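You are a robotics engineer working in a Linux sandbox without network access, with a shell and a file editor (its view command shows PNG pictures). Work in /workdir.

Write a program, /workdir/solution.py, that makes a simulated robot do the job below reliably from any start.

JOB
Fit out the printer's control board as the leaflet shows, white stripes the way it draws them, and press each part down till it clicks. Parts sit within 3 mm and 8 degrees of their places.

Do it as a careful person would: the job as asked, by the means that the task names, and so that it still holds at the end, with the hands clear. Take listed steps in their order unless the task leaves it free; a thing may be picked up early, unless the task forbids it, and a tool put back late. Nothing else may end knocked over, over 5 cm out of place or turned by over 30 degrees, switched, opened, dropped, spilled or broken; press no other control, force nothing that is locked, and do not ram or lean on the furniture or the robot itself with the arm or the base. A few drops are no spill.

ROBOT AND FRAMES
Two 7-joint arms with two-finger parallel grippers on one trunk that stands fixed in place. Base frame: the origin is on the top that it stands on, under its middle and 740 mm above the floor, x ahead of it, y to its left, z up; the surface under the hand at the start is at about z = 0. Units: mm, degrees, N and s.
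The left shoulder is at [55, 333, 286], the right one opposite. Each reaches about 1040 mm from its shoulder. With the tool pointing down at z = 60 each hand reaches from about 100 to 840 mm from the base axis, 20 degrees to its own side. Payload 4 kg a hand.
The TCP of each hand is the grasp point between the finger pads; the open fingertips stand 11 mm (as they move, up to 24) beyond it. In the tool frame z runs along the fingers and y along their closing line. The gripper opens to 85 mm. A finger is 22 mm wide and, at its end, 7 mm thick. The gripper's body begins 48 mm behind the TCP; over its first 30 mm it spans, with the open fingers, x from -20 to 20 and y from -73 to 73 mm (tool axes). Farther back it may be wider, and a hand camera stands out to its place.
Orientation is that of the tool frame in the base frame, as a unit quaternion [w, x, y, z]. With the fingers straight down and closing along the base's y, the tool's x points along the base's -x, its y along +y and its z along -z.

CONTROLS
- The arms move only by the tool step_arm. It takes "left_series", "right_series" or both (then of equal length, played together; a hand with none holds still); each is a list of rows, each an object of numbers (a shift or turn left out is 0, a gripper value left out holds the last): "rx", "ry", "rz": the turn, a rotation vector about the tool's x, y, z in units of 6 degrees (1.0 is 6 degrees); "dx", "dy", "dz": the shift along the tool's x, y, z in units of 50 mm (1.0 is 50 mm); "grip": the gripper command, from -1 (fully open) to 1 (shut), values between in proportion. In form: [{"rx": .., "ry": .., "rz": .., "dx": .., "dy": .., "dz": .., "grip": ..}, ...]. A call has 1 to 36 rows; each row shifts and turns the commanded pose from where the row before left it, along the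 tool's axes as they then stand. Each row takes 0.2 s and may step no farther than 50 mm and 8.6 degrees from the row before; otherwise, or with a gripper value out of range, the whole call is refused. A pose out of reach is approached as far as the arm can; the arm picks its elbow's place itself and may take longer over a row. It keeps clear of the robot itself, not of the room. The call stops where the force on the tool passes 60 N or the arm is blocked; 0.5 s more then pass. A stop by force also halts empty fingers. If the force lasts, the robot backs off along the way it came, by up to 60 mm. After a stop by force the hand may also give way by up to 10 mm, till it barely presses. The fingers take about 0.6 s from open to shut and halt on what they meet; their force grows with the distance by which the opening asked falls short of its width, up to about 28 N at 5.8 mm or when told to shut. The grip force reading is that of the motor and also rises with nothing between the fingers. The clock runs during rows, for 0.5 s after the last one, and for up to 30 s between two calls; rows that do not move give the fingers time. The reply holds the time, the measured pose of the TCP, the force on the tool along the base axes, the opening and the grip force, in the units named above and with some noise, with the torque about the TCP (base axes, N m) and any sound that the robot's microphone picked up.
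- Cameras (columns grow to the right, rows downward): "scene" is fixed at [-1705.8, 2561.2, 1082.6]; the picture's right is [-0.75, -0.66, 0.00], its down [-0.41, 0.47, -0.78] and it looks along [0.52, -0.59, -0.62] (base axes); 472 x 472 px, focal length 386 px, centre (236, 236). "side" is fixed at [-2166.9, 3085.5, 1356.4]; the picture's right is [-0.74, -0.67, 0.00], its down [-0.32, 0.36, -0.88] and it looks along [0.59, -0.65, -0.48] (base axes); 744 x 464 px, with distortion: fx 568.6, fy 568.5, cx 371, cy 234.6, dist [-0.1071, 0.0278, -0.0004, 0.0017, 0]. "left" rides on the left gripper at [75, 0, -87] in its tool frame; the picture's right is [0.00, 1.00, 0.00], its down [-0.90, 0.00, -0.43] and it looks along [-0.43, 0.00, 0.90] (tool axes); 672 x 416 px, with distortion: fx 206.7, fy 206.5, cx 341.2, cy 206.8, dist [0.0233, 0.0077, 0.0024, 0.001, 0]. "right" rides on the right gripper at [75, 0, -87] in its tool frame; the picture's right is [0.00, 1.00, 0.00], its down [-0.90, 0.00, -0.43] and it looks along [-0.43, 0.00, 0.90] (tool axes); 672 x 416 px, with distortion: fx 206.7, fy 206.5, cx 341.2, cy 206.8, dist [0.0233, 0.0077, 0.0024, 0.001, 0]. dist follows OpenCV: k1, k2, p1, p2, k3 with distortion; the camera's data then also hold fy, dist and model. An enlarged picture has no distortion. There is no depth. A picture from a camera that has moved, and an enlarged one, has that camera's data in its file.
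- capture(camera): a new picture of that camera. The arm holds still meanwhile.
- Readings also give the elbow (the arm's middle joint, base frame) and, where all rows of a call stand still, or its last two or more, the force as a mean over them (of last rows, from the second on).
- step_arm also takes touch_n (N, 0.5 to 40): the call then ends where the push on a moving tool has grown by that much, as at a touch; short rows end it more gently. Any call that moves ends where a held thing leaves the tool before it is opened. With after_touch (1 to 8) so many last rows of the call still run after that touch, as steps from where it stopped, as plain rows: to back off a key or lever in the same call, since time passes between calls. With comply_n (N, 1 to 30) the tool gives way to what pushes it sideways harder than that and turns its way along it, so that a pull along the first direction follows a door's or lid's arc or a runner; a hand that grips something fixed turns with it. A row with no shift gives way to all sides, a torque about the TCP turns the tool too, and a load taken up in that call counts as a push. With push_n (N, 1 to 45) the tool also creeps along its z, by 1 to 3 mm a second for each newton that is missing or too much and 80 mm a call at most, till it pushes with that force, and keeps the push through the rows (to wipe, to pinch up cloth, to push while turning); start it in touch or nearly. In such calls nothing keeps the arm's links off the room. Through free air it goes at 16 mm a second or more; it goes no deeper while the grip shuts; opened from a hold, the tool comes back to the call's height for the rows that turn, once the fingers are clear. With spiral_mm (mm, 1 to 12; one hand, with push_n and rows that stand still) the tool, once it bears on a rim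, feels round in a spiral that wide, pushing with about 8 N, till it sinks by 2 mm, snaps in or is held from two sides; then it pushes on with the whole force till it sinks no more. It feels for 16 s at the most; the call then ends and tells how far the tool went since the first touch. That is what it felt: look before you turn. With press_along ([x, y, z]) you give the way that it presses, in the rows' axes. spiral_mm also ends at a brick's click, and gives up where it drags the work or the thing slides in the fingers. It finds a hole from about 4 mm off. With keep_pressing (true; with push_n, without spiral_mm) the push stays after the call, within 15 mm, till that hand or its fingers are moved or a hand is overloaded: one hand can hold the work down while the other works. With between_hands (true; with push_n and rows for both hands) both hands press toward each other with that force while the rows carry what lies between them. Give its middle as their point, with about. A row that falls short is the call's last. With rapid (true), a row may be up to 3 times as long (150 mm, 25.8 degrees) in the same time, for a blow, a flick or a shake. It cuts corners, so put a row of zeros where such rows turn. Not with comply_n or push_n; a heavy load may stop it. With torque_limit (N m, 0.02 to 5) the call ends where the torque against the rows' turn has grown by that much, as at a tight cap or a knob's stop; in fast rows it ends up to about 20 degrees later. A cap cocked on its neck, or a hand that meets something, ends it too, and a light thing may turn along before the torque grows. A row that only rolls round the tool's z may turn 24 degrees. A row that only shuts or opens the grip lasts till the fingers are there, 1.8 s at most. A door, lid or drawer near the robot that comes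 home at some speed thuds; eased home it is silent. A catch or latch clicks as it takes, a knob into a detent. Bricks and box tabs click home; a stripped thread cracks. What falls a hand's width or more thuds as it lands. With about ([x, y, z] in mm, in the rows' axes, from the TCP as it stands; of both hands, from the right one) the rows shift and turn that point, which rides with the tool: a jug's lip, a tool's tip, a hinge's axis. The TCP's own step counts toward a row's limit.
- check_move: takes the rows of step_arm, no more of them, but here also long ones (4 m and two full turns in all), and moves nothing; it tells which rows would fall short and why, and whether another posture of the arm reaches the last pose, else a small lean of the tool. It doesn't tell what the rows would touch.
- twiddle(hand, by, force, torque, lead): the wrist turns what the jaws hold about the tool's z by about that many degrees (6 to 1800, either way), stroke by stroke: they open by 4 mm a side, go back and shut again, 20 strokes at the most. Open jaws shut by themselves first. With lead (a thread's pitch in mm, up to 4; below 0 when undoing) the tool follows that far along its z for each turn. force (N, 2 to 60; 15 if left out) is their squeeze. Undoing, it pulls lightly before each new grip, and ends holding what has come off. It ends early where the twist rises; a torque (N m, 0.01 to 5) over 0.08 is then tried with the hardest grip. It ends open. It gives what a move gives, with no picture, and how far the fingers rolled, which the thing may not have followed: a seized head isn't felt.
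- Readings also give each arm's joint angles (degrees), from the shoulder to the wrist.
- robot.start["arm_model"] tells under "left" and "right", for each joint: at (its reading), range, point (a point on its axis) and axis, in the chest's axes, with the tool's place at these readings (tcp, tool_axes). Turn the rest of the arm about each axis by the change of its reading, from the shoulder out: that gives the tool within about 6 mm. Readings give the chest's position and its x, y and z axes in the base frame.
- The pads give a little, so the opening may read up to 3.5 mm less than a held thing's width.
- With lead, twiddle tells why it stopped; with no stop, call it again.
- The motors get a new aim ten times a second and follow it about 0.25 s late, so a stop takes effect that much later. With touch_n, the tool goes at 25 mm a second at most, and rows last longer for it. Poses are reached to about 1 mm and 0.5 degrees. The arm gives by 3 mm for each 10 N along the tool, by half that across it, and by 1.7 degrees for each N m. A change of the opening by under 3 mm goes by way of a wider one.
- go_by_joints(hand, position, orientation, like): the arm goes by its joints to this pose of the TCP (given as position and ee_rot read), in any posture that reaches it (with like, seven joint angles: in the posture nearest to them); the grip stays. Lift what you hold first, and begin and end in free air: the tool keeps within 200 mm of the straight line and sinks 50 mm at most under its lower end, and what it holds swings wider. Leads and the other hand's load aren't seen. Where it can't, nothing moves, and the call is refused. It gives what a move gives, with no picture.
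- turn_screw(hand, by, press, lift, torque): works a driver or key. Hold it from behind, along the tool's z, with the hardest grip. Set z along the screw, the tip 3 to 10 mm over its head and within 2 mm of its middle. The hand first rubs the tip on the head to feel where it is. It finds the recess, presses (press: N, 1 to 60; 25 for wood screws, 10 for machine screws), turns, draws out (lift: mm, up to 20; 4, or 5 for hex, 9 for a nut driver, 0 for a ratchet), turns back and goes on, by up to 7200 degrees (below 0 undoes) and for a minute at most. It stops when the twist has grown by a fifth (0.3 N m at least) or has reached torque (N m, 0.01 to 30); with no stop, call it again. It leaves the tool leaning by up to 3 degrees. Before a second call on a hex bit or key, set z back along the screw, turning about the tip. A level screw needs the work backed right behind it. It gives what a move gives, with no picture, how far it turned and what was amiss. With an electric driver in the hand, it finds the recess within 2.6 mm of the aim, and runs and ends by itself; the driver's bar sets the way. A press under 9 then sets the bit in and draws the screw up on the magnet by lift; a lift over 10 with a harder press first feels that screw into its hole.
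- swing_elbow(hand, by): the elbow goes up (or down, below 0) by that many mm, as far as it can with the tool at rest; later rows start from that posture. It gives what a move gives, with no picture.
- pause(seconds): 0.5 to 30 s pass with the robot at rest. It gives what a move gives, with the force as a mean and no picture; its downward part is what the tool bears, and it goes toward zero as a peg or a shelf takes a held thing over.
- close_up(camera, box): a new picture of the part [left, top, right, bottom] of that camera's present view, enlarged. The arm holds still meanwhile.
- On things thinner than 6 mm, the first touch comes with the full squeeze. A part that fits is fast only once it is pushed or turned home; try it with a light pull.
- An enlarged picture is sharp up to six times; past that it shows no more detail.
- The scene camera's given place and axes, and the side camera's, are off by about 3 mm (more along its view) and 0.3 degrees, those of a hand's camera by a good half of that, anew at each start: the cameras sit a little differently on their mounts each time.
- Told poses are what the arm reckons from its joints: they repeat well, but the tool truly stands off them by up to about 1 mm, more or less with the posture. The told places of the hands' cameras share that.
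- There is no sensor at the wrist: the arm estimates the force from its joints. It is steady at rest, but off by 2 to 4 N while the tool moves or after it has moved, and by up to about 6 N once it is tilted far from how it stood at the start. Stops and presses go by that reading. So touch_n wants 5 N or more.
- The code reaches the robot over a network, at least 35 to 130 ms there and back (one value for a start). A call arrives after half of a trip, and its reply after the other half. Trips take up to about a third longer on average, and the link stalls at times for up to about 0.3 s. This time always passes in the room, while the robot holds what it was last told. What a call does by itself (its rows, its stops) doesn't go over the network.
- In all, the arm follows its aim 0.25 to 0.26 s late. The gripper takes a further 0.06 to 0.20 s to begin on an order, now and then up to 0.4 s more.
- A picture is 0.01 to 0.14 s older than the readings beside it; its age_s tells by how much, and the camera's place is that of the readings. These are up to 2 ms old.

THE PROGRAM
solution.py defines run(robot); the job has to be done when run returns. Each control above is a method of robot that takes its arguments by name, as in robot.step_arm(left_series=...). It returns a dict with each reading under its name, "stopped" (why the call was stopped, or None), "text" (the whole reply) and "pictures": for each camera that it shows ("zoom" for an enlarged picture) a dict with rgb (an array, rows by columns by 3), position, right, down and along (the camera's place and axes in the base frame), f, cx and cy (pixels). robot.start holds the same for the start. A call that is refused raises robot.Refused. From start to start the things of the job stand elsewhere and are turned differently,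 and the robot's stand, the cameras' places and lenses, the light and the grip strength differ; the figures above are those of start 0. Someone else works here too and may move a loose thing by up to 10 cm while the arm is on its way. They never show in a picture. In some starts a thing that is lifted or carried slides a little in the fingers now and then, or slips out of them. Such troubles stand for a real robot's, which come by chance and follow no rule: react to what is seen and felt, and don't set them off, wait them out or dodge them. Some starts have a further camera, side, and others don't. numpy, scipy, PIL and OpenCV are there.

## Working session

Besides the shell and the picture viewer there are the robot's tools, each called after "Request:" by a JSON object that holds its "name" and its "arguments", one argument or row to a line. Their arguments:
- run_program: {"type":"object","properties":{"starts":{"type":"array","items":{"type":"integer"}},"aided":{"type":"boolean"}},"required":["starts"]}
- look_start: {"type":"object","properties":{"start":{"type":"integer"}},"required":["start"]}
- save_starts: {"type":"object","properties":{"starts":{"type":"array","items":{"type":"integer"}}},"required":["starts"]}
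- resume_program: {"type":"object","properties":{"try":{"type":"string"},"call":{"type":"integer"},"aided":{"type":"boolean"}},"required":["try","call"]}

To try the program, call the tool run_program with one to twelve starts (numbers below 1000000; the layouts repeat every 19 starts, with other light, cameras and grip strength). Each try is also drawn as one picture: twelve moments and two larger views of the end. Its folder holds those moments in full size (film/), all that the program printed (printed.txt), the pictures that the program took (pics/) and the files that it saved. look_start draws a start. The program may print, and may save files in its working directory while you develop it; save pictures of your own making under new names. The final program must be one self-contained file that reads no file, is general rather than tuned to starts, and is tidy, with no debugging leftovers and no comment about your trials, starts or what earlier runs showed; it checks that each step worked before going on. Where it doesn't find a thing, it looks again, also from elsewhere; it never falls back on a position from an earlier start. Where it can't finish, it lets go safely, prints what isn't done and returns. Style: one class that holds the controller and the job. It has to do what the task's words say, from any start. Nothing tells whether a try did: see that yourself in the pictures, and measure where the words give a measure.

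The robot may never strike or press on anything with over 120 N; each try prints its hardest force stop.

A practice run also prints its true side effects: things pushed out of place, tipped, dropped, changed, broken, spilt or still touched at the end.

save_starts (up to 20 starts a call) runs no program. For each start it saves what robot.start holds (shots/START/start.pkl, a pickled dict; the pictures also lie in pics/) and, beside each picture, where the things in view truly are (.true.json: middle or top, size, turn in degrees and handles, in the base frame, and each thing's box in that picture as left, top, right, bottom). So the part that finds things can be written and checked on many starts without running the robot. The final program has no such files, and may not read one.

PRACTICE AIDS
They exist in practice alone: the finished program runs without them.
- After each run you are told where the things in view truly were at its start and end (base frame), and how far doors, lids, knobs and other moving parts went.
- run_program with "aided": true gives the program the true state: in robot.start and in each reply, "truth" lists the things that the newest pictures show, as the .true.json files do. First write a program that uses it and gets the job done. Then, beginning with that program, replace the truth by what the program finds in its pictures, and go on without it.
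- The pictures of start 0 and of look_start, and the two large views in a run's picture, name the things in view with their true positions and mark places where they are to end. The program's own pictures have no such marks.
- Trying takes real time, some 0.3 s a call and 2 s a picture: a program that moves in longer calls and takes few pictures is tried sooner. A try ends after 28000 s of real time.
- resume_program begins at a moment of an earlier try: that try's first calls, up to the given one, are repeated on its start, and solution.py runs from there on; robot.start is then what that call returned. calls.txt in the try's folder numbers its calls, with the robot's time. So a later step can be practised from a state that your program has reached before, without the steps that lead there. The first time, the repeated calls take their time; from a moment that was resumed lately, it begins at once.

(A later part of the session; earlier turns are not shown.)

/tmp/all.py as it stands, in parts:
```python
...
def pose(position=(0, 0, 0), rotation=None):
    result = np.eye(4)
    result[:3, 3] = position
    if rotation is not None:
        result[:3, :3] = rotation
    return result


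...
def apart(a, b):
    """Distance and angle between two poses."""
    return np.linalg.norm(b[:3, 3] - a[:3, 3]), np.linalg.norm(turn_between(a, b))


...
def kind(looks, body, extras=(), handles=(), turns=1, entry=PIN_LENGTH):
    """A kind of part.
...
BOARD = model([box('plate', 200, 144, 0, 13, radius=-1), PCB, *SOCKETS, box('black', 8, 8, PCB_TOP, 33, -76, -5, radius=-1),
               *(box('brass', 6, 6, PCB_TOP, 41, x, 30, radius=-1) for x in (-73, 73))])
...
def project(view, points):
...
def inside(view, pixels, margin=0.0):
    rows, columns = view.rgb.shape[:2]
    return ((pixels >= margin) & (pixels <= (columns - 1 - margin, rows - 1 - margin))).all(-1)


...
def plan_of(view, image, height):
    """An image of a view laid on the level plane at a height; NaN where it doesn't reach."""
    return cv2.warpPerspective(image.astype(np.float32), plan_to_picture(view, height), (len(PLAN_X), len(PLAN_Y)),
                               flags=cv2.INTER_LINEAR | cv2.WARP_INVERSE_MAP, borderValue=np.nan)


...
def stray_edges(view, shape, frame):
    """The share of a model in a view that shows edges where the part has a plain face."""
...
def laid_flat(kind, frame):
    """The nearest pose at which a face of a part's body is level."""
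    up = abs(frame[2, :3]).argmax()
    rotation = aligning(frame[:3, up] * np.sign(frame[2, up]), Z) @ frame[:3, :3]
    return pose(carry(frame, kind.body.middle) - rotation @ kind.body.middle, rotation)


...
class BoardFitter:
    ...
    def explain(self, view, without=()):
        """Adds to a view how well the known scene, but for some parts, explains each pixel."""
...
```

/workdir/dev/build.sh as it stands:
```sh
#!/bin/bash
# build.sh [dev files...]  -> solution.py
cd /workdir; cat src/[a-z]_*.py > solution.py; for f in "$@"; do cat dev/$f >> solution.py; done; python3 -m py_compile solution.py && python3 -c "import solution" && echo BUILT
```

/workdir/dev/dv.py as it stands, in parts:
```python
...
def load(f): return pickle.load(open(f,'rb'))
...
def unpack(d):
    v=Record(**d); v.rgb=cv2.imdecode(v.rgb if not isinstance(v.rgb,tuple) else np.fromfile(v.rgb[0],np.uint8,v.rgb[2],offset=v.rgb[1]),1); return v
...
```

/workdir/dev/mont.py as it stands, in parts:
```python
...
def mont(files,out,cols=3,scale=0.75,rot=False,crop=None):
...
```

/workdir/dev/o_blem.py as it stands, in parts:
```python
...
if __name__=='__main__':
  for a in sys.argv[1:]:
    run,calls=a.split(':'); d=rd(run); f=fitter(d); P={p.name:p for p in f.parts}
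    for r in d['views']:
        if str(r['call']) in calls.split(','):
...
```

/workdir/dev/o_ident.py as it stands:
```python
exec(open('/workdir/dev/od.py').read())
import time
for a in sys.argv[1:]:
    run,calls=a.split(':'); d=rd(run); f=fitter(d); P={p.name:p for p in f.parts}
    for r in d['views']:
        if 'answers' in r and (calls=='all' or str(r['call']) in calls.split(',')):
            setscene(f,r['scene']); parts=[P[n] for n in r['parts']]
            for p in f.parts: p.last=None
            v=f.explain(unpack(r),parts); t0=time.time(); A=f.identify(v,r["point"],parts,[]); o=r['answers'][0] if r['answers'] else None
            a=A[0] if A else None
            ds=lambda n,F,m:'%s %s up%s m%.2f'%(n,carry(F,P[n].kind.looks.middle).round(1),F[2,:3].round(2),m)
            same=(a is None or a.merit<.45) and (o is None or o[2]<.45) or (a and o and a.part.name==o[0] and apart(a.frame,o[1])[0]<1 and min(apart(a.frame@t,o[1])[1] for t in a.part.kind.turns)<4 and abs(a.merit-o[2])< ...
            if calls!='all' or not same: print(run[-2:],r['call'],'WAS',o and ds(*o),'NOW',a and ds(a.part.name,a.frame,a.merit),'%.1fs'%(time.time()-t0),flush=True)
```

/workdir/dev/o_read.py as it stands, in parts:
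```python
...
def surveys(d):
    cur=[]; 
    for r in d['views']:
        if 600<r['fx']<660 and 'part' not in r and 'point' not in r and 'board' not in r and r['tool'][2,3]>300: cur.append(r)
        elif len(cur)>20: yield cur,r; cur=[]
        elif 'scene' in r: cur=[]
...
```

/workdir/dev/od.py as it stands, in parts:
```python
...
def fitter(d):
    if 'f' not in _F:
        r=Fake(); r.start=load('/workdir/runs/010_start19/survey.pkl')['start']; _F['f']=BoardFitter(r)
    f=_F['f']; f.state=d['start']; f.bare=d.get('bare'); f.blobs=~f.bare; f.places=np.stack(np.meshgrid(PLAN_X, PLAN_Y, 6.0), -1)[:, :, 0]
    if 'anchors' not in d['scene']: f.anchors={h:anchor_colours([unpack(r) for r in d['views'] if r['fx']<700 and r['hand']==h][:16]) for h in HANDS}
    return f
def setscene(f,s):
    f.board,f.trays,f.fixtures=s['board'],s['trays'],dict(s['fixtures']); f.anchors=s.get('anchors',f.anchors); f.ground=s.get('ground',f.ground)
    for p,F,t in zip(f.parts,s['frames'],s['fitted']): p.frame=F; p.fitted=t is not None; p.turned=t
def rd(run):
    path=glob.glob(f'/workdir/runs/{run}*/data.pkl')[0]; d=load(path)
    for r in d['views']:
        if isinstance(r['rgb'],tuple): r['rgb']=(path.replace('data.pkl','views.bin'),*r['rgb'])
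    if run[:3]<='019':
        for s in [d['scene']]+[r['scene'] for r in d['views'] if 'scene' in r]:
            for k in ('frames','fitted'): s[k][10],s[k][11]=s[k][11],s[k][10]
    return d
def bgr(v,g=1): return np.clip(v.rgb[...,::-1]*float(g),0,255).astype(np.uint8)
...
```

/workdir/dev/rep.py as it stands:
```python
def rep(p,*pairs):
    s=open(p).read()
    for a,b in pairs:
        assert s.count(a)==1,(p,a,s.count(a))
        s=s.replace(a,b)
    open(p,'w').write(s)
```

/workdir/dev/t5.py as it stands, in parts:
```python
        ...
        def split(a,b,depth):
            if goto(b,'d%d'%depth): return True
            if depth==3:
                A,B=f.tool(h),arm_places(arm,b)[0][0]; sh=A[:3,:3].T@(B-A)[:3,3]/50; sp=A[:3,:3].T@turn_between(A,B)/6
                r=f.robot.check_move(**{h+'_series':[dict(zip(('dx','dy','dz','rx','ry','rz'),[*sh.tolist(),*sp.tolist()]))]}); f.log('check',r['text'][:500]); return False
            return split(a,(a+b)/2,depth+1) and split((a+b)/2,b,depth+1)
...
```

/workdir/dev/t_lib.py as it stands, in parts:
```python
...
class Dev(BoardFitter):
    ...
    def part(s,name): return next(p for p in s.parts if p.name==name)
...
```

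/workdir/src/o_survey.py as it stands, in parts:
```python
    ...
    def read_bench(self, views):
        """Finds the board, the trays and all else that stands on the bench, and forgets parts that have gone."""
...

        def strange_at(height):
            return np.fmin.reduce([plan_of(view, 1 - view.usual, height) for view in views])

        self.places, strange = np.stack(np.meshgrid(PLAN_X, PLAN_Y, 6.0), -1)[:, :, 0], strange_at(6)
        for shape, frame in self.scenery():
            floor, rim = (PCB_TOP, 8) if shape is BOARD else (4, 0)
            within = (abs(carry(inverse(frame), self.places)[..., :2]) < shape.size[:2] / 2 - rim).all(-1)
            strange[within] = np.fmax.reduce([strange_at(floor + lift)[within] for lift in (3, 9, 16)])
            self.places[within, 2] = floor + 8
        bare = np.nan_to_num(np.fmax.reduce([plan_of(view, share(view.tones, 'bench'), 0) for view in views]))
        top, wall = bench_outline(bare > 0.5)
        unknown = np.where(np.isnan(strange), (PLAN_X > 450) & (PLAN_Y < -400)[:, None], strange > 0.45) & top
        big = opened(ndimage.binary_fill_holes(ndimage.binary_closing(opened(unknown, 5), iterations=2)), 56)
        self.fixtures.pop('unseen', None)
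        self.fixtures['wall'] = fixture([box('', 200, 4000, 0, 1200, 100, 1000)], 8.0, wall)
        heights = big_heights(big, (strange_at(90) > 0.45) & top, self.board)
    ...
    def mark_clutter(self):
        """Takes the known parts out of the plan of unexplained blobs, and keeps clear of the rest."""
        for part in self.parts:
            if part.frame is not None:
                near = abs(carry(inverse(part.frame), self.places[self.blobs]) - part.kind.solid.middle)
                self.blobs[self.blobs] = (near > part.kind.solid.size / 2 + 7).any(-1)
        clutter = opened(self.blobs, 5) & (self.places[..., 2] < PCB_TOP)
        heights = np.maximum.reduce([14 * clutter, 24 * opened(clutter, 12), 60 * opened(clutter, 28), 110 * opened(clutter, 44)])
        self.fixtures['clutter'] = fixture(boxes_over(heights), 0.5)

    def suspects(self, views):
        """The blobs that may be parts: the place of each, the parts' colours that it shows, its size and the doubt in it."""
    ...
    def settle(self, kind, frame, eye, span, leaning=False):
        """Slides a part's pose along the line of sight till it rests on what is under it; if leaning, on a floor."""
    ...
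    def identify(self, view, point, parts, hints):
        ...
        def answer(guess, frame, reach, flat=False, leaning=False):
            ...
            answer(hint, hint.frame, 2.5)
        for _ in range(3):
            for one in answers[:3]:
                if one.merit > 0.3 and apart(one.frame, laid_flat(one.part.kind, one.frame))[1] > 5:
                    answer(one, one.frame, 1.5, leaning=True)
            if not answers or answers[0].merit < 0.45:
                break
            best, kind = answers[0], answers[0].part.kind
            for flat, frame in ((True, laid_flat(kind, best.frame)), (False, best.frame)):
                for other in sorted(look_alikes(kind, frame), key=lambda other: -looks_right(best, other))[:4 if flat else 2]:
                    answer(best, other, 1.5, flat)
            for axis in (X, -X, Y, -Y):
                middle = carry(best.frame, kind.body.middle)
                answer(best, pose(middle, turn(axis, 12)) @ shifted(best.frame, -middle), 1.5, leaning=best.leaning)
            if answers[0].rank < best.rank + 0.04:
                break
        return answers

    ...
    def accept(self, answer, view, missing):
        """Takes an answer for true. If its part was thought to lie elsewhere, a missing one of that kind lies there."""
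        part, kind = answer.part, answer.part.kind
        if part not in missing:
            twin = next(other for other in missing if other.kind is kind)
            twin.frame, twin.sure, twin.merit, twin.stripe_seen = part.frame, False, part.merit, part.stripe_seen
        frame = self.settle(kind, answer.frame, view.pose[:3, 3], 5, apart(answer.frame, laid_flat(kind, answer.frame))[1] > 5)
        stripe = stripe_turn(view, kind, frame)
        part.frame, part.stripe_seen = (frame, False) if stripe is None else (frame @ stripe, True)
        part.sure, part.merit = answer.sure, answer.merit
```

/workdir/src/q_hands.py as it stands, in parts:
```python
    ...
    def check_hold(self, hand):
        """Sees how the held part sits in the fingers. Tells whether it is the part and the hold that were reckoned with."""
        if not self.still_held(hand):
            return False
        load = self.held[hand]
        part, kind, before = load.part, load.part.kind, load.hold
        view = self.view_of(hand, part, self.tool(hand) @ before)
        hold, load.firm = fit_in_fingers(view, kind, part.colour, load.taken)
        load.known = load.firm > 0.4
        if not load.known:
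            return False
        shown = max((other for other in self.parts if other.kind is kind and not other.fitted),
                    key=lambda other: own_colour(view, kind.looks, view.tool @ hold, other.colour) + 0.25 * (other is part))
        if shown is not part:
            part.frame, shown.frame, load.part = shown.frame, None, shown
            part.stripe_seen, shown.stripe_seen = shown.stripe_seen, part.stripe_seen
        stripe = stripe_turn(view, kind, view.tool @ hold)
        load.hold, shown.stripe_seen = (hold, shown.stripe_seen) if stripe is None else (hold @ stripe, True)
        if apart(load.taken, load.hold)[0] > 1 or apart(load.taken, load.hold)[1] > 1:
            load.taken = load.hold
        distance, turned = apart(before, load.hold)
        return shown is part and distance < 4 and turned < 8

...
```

View /workdir/pics/m.png

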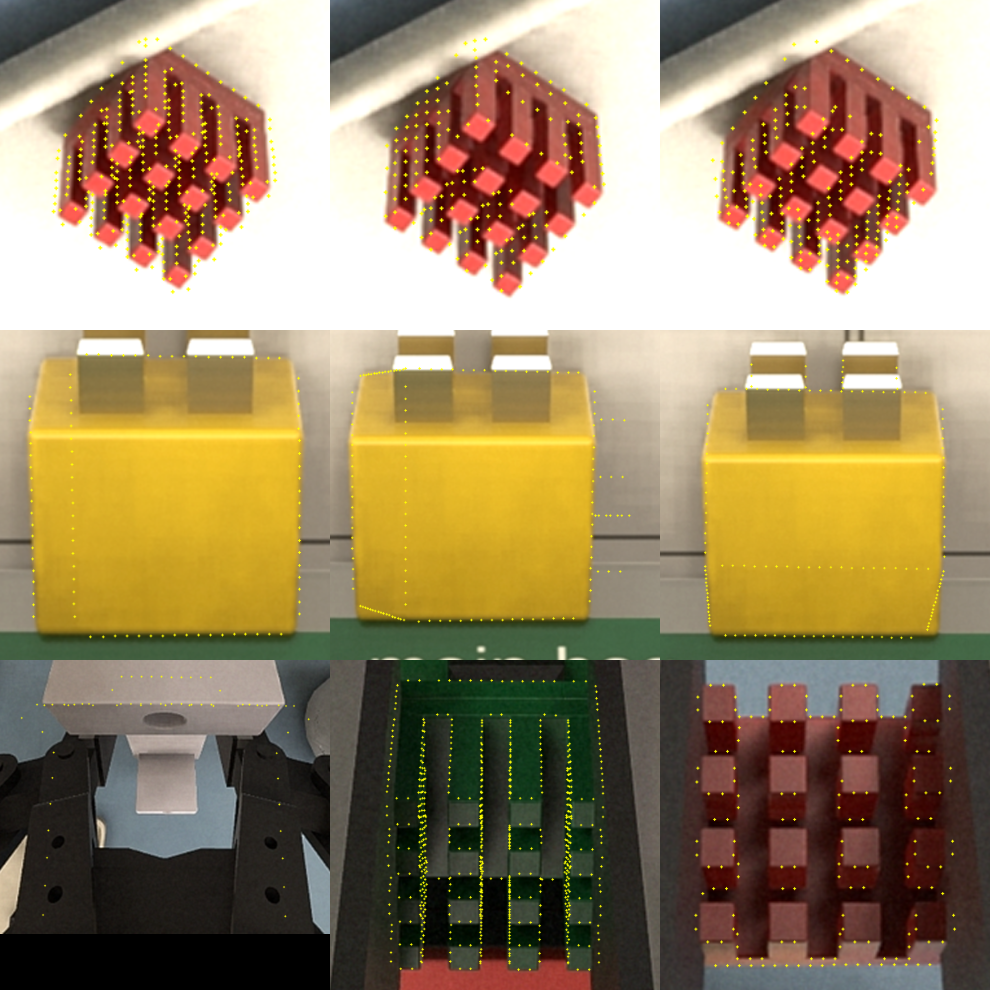

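```bash
cd /workdir; cat > /tmp/e.py <<'E'
exec(open('/workdir/dev/rep.py').read())
rep('src/o_survey.py',("""            for flat, frame in ((True, laid_flat(kind, best.frame)), (False, best.frame)):
""","""            answer(best, laid_flat(kind, best.frame), 1.5, True, True)
            for flat, frame in ((True, laid_flat(kind, best.frame)), (False, best.frame)):
"""),
("""        frame = self.settle(kind, answer.frame, view.pose[:3, 3], 5, apart(answer.frame, laid_flat(kind, answer.frame))[1] > 5)
""","""        leaning = answer.leaning or apart(answer.frame, laid_flat(kind, answer.frame))[1] > 5
        frame = self.settle(kind, answer.frame, view.pose[:3, 3], 5, leaning)
"""))
rep('src/q_hands.py',("load.known = load.firm > 0.4\n","load.known = load.firm > 0.4 and stray_edges(view, kind.looks, view.tool @ hold) < 0.13\n"))
E
python3 /tmp/e.py; python3 dev/o_ident.py 027_start147:55,57;  W=170 dev/lg.sh 028_start134 430 770 'slide True|snap|board True|! step_arm stopped|None n0|340 855|390 795' | head -60; cat dev/o_spots.py
```

```text
47 55 WAS red heat sink [444.5 284.3  18.1] up[0.04 0.05 1.  ] m0.68 NOW red heat sink [441.4 279.9  10.1] up[-0. -0.  1.] m0.83 3.6s
47 57 WAS red heat sink [441.8 279.9  11. ] up[ 1.   -0.02  0.02] m0.79 NOW red heat sink [441.4 280.2  10.1] up[-0. -0.  1.] m0.86 4.3s
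433 sight d[0.8 0.2 0] [0.6 -1.1 -0.3] f0.99 c0.84
435 sight d[0.1 -0.2 -0.1] [-0.9 2.9 -0.2] f0.78 c0.85
437 set_gap gap 18.9 force 30 F[1.6 3.5 0.8]
440 hold True [-0.1 0 0.2] [0 -3.1 0] f1.00 
440 plan red fuse left w19 lean-30 c4.5 cost 4.9 SEAT
442 TESTDROP red fuse [19 19 83]
445 set_gap gap 0.0 force 22 F[-0.3 0.5 0.9]
448 identify [484 0 30] nothing
498 identify right [402 -736 6] red fuse c[403.1 -720.6 10.2] up[0.19 -0.06 -0.98] yaw-1 m 0.21 s 0.47 | other None | alt 0.26
500 identify [382 -722 6] nothing
502 identify [356 -724 6] nothing
505 identify [380 -744 6] nothing
509 identify [530 -358 6] nothing
512 identify [530 -400 6] nothing
514 identify [436 -382 6] nothing
517 identify right [412 -488 6] red fuse c[413.1 -496.5 7.7] up[0.92 0.17 0.36] yaw51 m 0.12 s 0.25 | other None | alt 0.12
519 identify right [410 -510 6] red fuse c[413.4 -500.5 5.2] up[0.98 -0.16 0.15] yaw136 m 0.25 s 0.33 | other None | alt 0.19
521 identify right [412 -532 6] red fuse c[411.9 -524.1 7.4] up[0.71 -0.53 0.46] yaw3 m 0.22 s 0.41 | other None | alt 0.17
525 identify right [412 -676 6] red fuse c[409.7 -671.8 10] up[0.4 0.81 0.42] yaw-25 m 0.21 s 0.44 | other None | alt 0.19
525 survey missing ['red fuse'] (166s)
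550 travel FAILED left [390 795 430] z[0 0 -1] x[0 -1 0] from [-79 -3 11 105 0 78 -90]
574 identify right [406 -706 6] red fuse c[403.9 -701.2 12.5] up[0.25 0.33 -0.91] yaw-7 m 0.18 s 0.43 | other None | alt 0.18
577 identify right [404 -728 6] red fuse c[401.2 -732.9 11.6] up[-0.23 -0.23 -0.95] yaw180 m 0.25 s 0.55 | other None | alt 0.20
579 identify [436 -682 6] nothing
582 identify [434 -660 6] nothing
585 identify right [418 -618 6] red fuse c[410 -613.3 12.5] up[0.54 0.57 -0.62] yaw8 m 0.17 s 0.38 | other None | alt 0.18
587 identify right [418 -642 6] red fuse c[414.2 -640.3 11.1] up[-0.47 -0.11 -0.88] yaw179 m 0.25 s 0.56 | other None | alt 0.23
589 identify right [414 -596 6] red fuse c[408.8 -590.3 11.4] up[-0.45 -0.15 -0.88] yaw-172 m 0.23 s 0.52 | other None | alt 0.18
592 identify [380 -710 6] nothing
596 identify [358 -716 6] nothing
599 identify [354 -738 6] nothing
603 identify right [414 -670 6] red fuse c[412.8 -665.4 9.1] up[0.59 -0.14 0.79] yaw-18 m 0.19 s 0.41 | other None | alt 0.19
605 identify right [410 -532 6] red fuse c[411.4 -524.7 8.4] up[-0.69 0.56 0.46] yaw-177 m 0.25 s 0.47 | other None | alt 0.22
605 survey missing ['red fuse'] (207s)
628 travel FAILED left [340 855 430] z[0 0 -1] x[0 -1 0] from [-84 -2 6 105 0 78 -90]
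652 identify [528 -448 6] nothing
656 identify left [410 -564 6] red fuse c[408.3 -555.8 10.7] up[0.12 0.34 0.93] yaw6 m 0.20 s 0.48 | other None | alt 0.23
663 identify [454 -724 6] nothing
666 identify [390 -514 6] nothing
668 identify right [412 -510 6] red fuse c[411.9 -507.6 3.6] up[-0.99 0.16 -0.05] yaw-77 m 0.23 s 0.29 | other None | alt 0.17
672 identify [530 -360 6] nothing
675 identify [436 -380 6] nothing
678 identify right [410 -488 6] red fuse c[411.3 -495 7.3] up[0.91 0.4 0.12] yaw8 m 0.10 s 0.23 | other None | alt 0.07
680 identify right [416 -612 6] red fuse c[409.5 -605.8 13] up[-0.47 0.44 -0.77] yaw-169 m 0.21 s 0.47 | other None | alt 0.30
682 identify right [418 -644 6] red fuse c[414 -649.7 10.9] up[0.5 0.62 0.6] yaw-1 m 0.22 s 0.47 | other None | alt 0.21
685 identify [436 -680 6] nothing
685 survey missing ['red fuse'] (258s)
733 identify right [404 -728 6] red fuse c[403.9 -722.4 13.8] up[0.11 0.76 -0.64] yaw-2 m 0.28 s 0.59 | other None | alt 0.24
735 identify [354 -740 6] nothing
738 identify right [406 -700 6] red fuse c[406.2 -693.2 11.7] up[0.18 0.61 0.77] yaw-4 m 0.17 s 0.38 | other None | alt 0.22
741 identify [434 -702 6] nothing
745 identify [530 -400 6] nothing
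748 identify [434 -404 6] nothing
750 identify [388 -402 6] nothing
752 identify [386 -380 6] nothing
754 identify [384 -358 6] nothing
756 identify [364 -410 6] nothing
758 identify [362 -432 6] nothing
761 identify [380 -714 6] nothing
761 survey missing ['red fuse'] (239s)
exec(open('/workdir/dev/o_read.py').read().split("if __name__")[0])
run=sys.argv[1]; d=rd(run); f=fitter(d); V,nxt=next(surveys(d)); setscene(f,nxt['scene']); f.board=None; f.trays=[]
V=[unpack(r) for r in V]; f.read_bench(V); S=f.suspects(V); T=TRUTHS[int(run.split('start')[1])%19][2]
for s in sorted(S,key=lambda s:-s.point[1]):
    n=[p.name for p in f.parts if np.linalg.norm(np.array(T[tname(p)]['centre'])[:2]-s.point[:2])<15]
    print(s.point[:2],'%.1f'%s.doubt,'big'*int(s.big),*sorted(s.colours),'<<',*n)
```

```bash
cd /workdir; python3 - <<'E'
exec(open('/workdir/dev/od.py').read())
d=rd('028_start134'); f=fitter(d); P={p.name:p for p in f.parts}
r=next(r for r in d['views'] if r['call']==448); setscene(f,r['scene']); sc=r['scene']
pt=np.array([443,-2,31.]); ims=[]
v=f.explain(unpack(r),[P['red fuse']]); im=bgr(v,1.15); q=project(v,pt); cv2.circle(im,tuple(q.astype(int)),40,(0,255,255),1); ims.append(cv2.resize(im,(500,310)))
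ims.append(cv2.resize(cv2.cvtColor((np.nan_to_num(v.usual,nan=.5)*255).astype(np.uint8),cv2.COLOR_GRAY2BGR),(500,310)))
n=0
for r in d['views']:
    if 448<r['call']<580 and r['fx']<700:
        v=unpack(r); q=project(v,pt)
        if inside(v,q,30):
            v=f.explain(v); M=np.array([[4,0,250-4*q[0]],[0,4,155-4*q[1]]]); print(r['call'],v.pose[:3,3].round())
            ims.append(cv2.warpAffine(bgr(v,1.15),M,(500,310),flags=cv2.INTER_CUBIC)); ims.append(cv2.warpAffine(cv2.cvtColor((np.nan_to_num(v.usual,nan=.5)*255).astype(np.uint8),cv2.COLOR_GRAY2BGR),M,(500,310))); n+=1
            if n==3: break
mont(ims,'pics/m.png',2,1)
E
```

```text
483 [ 420. -110.  517.]
492 [ 420. -149.  516.]
537 [391. -60. 516.]
```

View /workdir/pics/m.png

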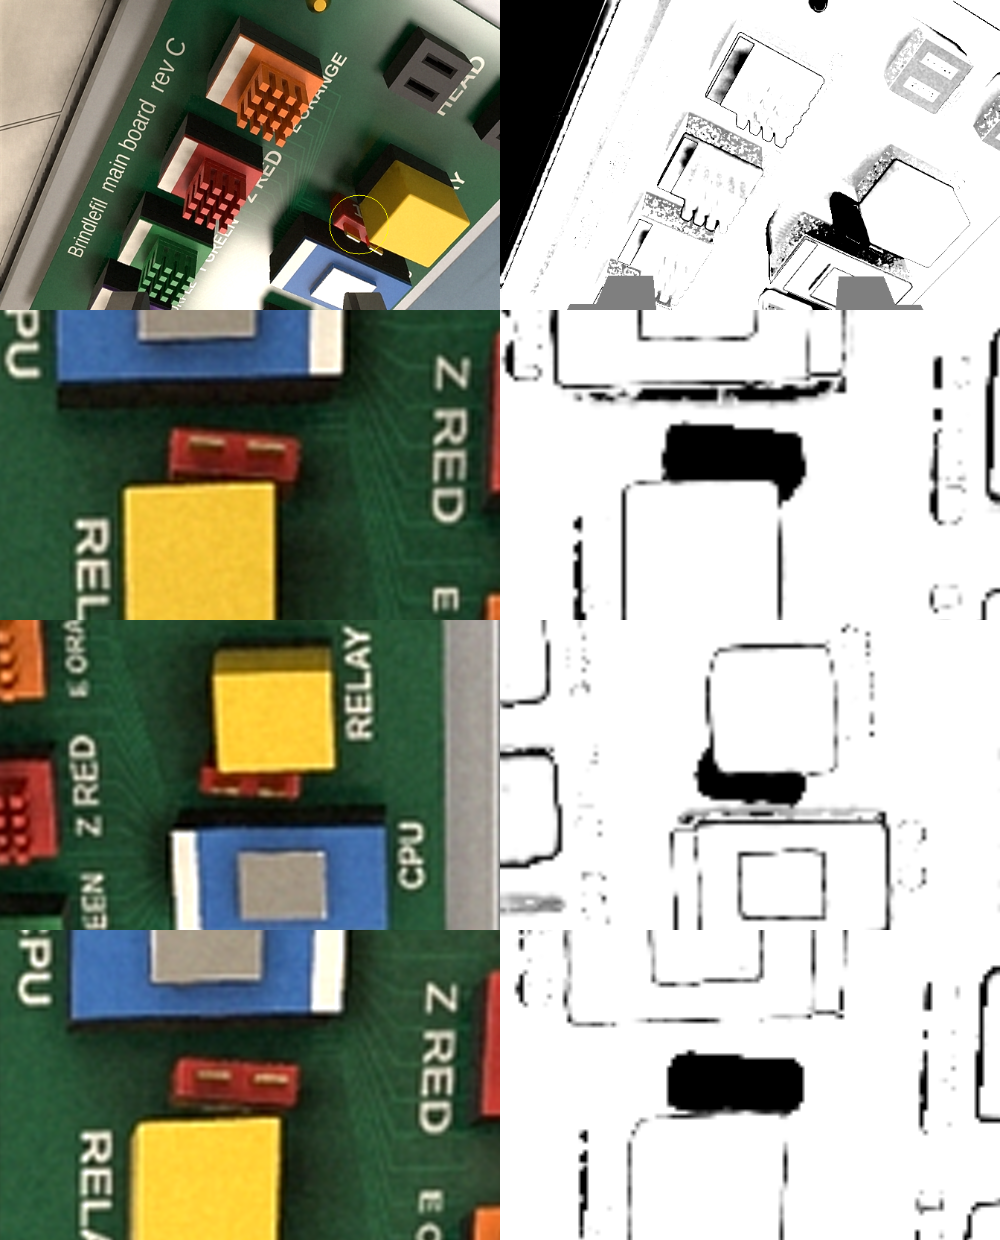

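```bash
cd /workdir; cat dev/o_read.py; cat > /tmp/e.py <<'E'
exec(open('/workdir/dev/rep.py').read())
rep('src/o_survey.py',("""        def strange_at(height):
            return np.fmin.reduce([plan_of(view, 1 - view.usual, height) for view in views])
""","""        def strange_at(height, cramped=False):
            \"\"\"How strange each place looks in all views; where things may hide it from most of them, in two.\"\"\"
            plans = np.array([plan_of(view, 1 - view.usual, height) for view in views])
            return np.sort(np.nan_to_num(plans), 0)[-2] if cramped else np.fmin.reduce(plans)
"""),
("strange_at(floor + lift)[within]","strange_at(floor + lift, shape is BOARD)[within]"))
E
python3 /tmp/e.py
cat > dev/o_board.py <<'E'
exec(open('/workdir/dev/o_read.py').read().split("if __name__")[0])
for run in sys.argv[1:]:
    d=rd(run); f=fitter(d)
    for V,nxt in surveys(d):
        if nxt is None: continue
        setscene(f,nxt['scene']); c=V[0]['call']; V=[unpack(r) for r in V]; f.litter=~np.ones_like(f.ground)
        if c<60: f.board=None
        f.read_bench(V); S=f.suspects(V)
        print(run[-3:],c,[p.name for p in f.parts if p.frame is None][:3] if c>60 else '',[(s.point[:2].astype(int).tolist(),round(float(s.doubt),1),*sorted(s.colours)) for s in S if s.point[2]>20],flush=True)
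E
time python3 dev/o_board.py 028_start134 028_start150 028_start163
```

```text
exec(open('/workdir/dev/od.py').read())
def surveys(d):
    cur=[]; 
    for r in d['views']:
        if 600<r['fx']<660 and 'part' not in r and 'point' not in r and 'board' not in r and r['tool'][2,3]>300: cur.append(r)
        elif len(cur)>20: yield cur,r; cur=[]
        elif 'scene' in r: cur=[]
if __name__=='__main__':
  for run in sys.argv[1:]:
    d=rd(run); f=fitter(d)
    for n,(V,nxt) in enumerate(surveys(d)):
        if 'scene' not in nxt: continue
        setscene(f,nxt['scene']); B=f.board; t0=time.time(); b0=f.parts[-1].frame
        if n==0: f.board=None; f.trays=[]
        V=[unpack(r) for r in V]; f.read_bench(V); S=f.suspects(V); b=f.parts[-1].frame
        print(run[-2:],nxt['call'],len(V),'board d',np.round(apart(B,f.board),2),'bridge',b0 is not None and (b0[:3,3].round(),b0[2,:3].round(1)),b is not None and (b[:3,3].round(),b[2,:3].round(1)),len(S),'coloured',sum(bool(s.colours-{'grey','pale'}) for s in S),'%.0fs'%(time.time()-t0),flush=True)
134 8  [([404, 16], 1.0), ([402, 96], 1.1)]
134 263 ['red heat sink'] [([448, -16], 0.7), ([432, -50], 0.8), ([464, -50], 1.0), ([520, -22], 1.0)]
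134 453 ['red fuse'] [([424, 82], 1.2)]
134 530 ['red fuse'] [([406, -66], 0.8), ([404, 16], 1.0), ([402, 96], 1.1)]
134 608 ['red fuse'] [([402, -24], 1.0)]
134 688 ['red fuse'] []
134 908 ['red fuse', 'green terminal plug'] []
134 1021 ['red fuse'] [([402, -12], 1.1), ([496, -54], 1.1, 'yellow')]
150 8  [([474, -80], 0.2, 'green'), ([474, -110], 0.3, 'green'), ([406, -100], 0.4, 'green', 'grey', 'pale'), ([406, -166], 0.5, 'green', 'grey', 'pale'), ([416, -68], 0.7), ([510, -102], 1.0, 'green'), ([400, -16], 1.0, 'grey', 'pale')]
150 184 ['green motor driver', 'grey terminal plug'] [([418, -36], 0.7), ([398, -22], 1.0), ([488, -174], 1.1), ([406, -168], 1.1, 'grey', 'pale'), ([396, -44], 1.1, 'grey', 'pale')]
150 340 ['green motor driver', 'green terminal plug'] [([420, -36], 0.5), ([474, -144], 0.5), ([406, -170], 0.6, 'grey', 'pale'), ([474, -120], 0.8), ([408, -104], 0.8, 'green', 'grey', 'pale'), ([438, -170], 0.8, 'green'), ([420, -64], 0.9), ([418, -134], 1.0, 'green')]
150 753 ['blue processor module'] [([416, -68], 0.6), ([406, -168], 0.7, 'grey', 'pale'), ([408, -98], 1.0, 'green', 'grey', 'pale')]
150 889 ['yellow relay'] [([518, -98], 0.0, 'yellow'), ([398, -22], 0.7), ([418, -36], 0.7), ([396, -44], 0.8, 'grey', 'pale'), ([490, -174], 0.9), ([516, -20], 1.0, 'grey', 'pale'), ([490, -26], 1.1)]
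163 7  [([402, 60], 1.0, 'grey')]
163 124 ['green motor driver'] []
163 554 ['grey terminal plug'] [([460, 126], 0.0, 'grey', 'pale'), ([408, 70], 0.2), ([432, 198], 0.9), ([418, 90], 1.1)]
163 629 ['grey terminal plug'] [([460, 126], 0.0, 'grey', 'pale'), ([404, 84], 0.9), ([402, 60], 1.1)]
real	8m2.802s
user	8m25.920s
sys	0m21.914s
```

```bash
cd /workdir; cat > /tmp/e.py <<'E'
exec(open('/workdir/dev/rep.py').read())
rep('src/o_survey.py',("(near > part.kind.solid.size / 2 + 7).any(-1)","(near > part.kind.solid.size / 2 + (1 if part.fitted else 7)).any(-1)"))
rep('dev/o_board.py',("for run in sys.argv[1:]:\n","for a in sys.argv[1:]:\n    run,calls=a.split(':')\n"),("if nxt is None: continue","if str(V[0]['call']) not in calls.split(','): continue"))
E
python3 /tmp/e.py; (python3 dev/o_board.py 028_start134:453,530 & python3 dev/o_board.py 028_start150:184,753; wait)
```

```text
150 184 ['green motor driver', 'grey terminal plug'] [([418, -36], 0.7), ([398, -22], 1.0), ([488, -174], 1.1), ([406, -168], 1.1, 'grey', 'pale'), ([396, -44], 1.1, 'grey', 'pale'), ([470, -48], 1.1, 'green')]
134 453 ['red fuse'] [([444, 0], 0.0, 'orange', 'red'), ([430, 32], 0.7), ([424, -10], 1.1), ([424, 82], 1.2)]
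150 753 ['blue processor module'] [([416, -68], 0.6), ([406, -168], 0.7, 'grey', 'pale'), ([408, -98], 1.0, 'green', 'grey', 'pale')]
134 530 ['red fuse'] [([442, -2], 0.0, 'orange', 'red'), ([406, -66], 0.8), ([404, 16], 1.0), ([402, 96], 1.1)]
```

```bash
cd /workdir; (python3 dev/o_ident.py 027_start133:all 027_start141:all 028_start145:all 028_start146:all > /tmp/a.txt & python3 dev/o_ident.py 027_start147:all 027_start143:all 028_start148:all 028_start163:all > /tmp/b.txt; wait); cat /tmp/a.txt /tmp/b.txt | cut -c1-200
```

```text
47 55 WAS red heat sink [444.5 284.3  18.1] up[0.04 0.05 1.  ] m0.68 NOW red heat sink [441.4 279.9  10.1] up[-0. -0.  1.] m0.83 5.7s
47 57 WAS red heat sink [441.8 279.9  11. ] up[ 1.   -0.02  0.02] m0.79 NOW red heat sink [441.4 280.2  10.1] up[-0. -0.  1.] m0.86 5.1s
```

```bash
cd /workdir
dev/build.sh t_lib.py t4.py; cp -r src bak/src_0005
```

```text
BUILT
```

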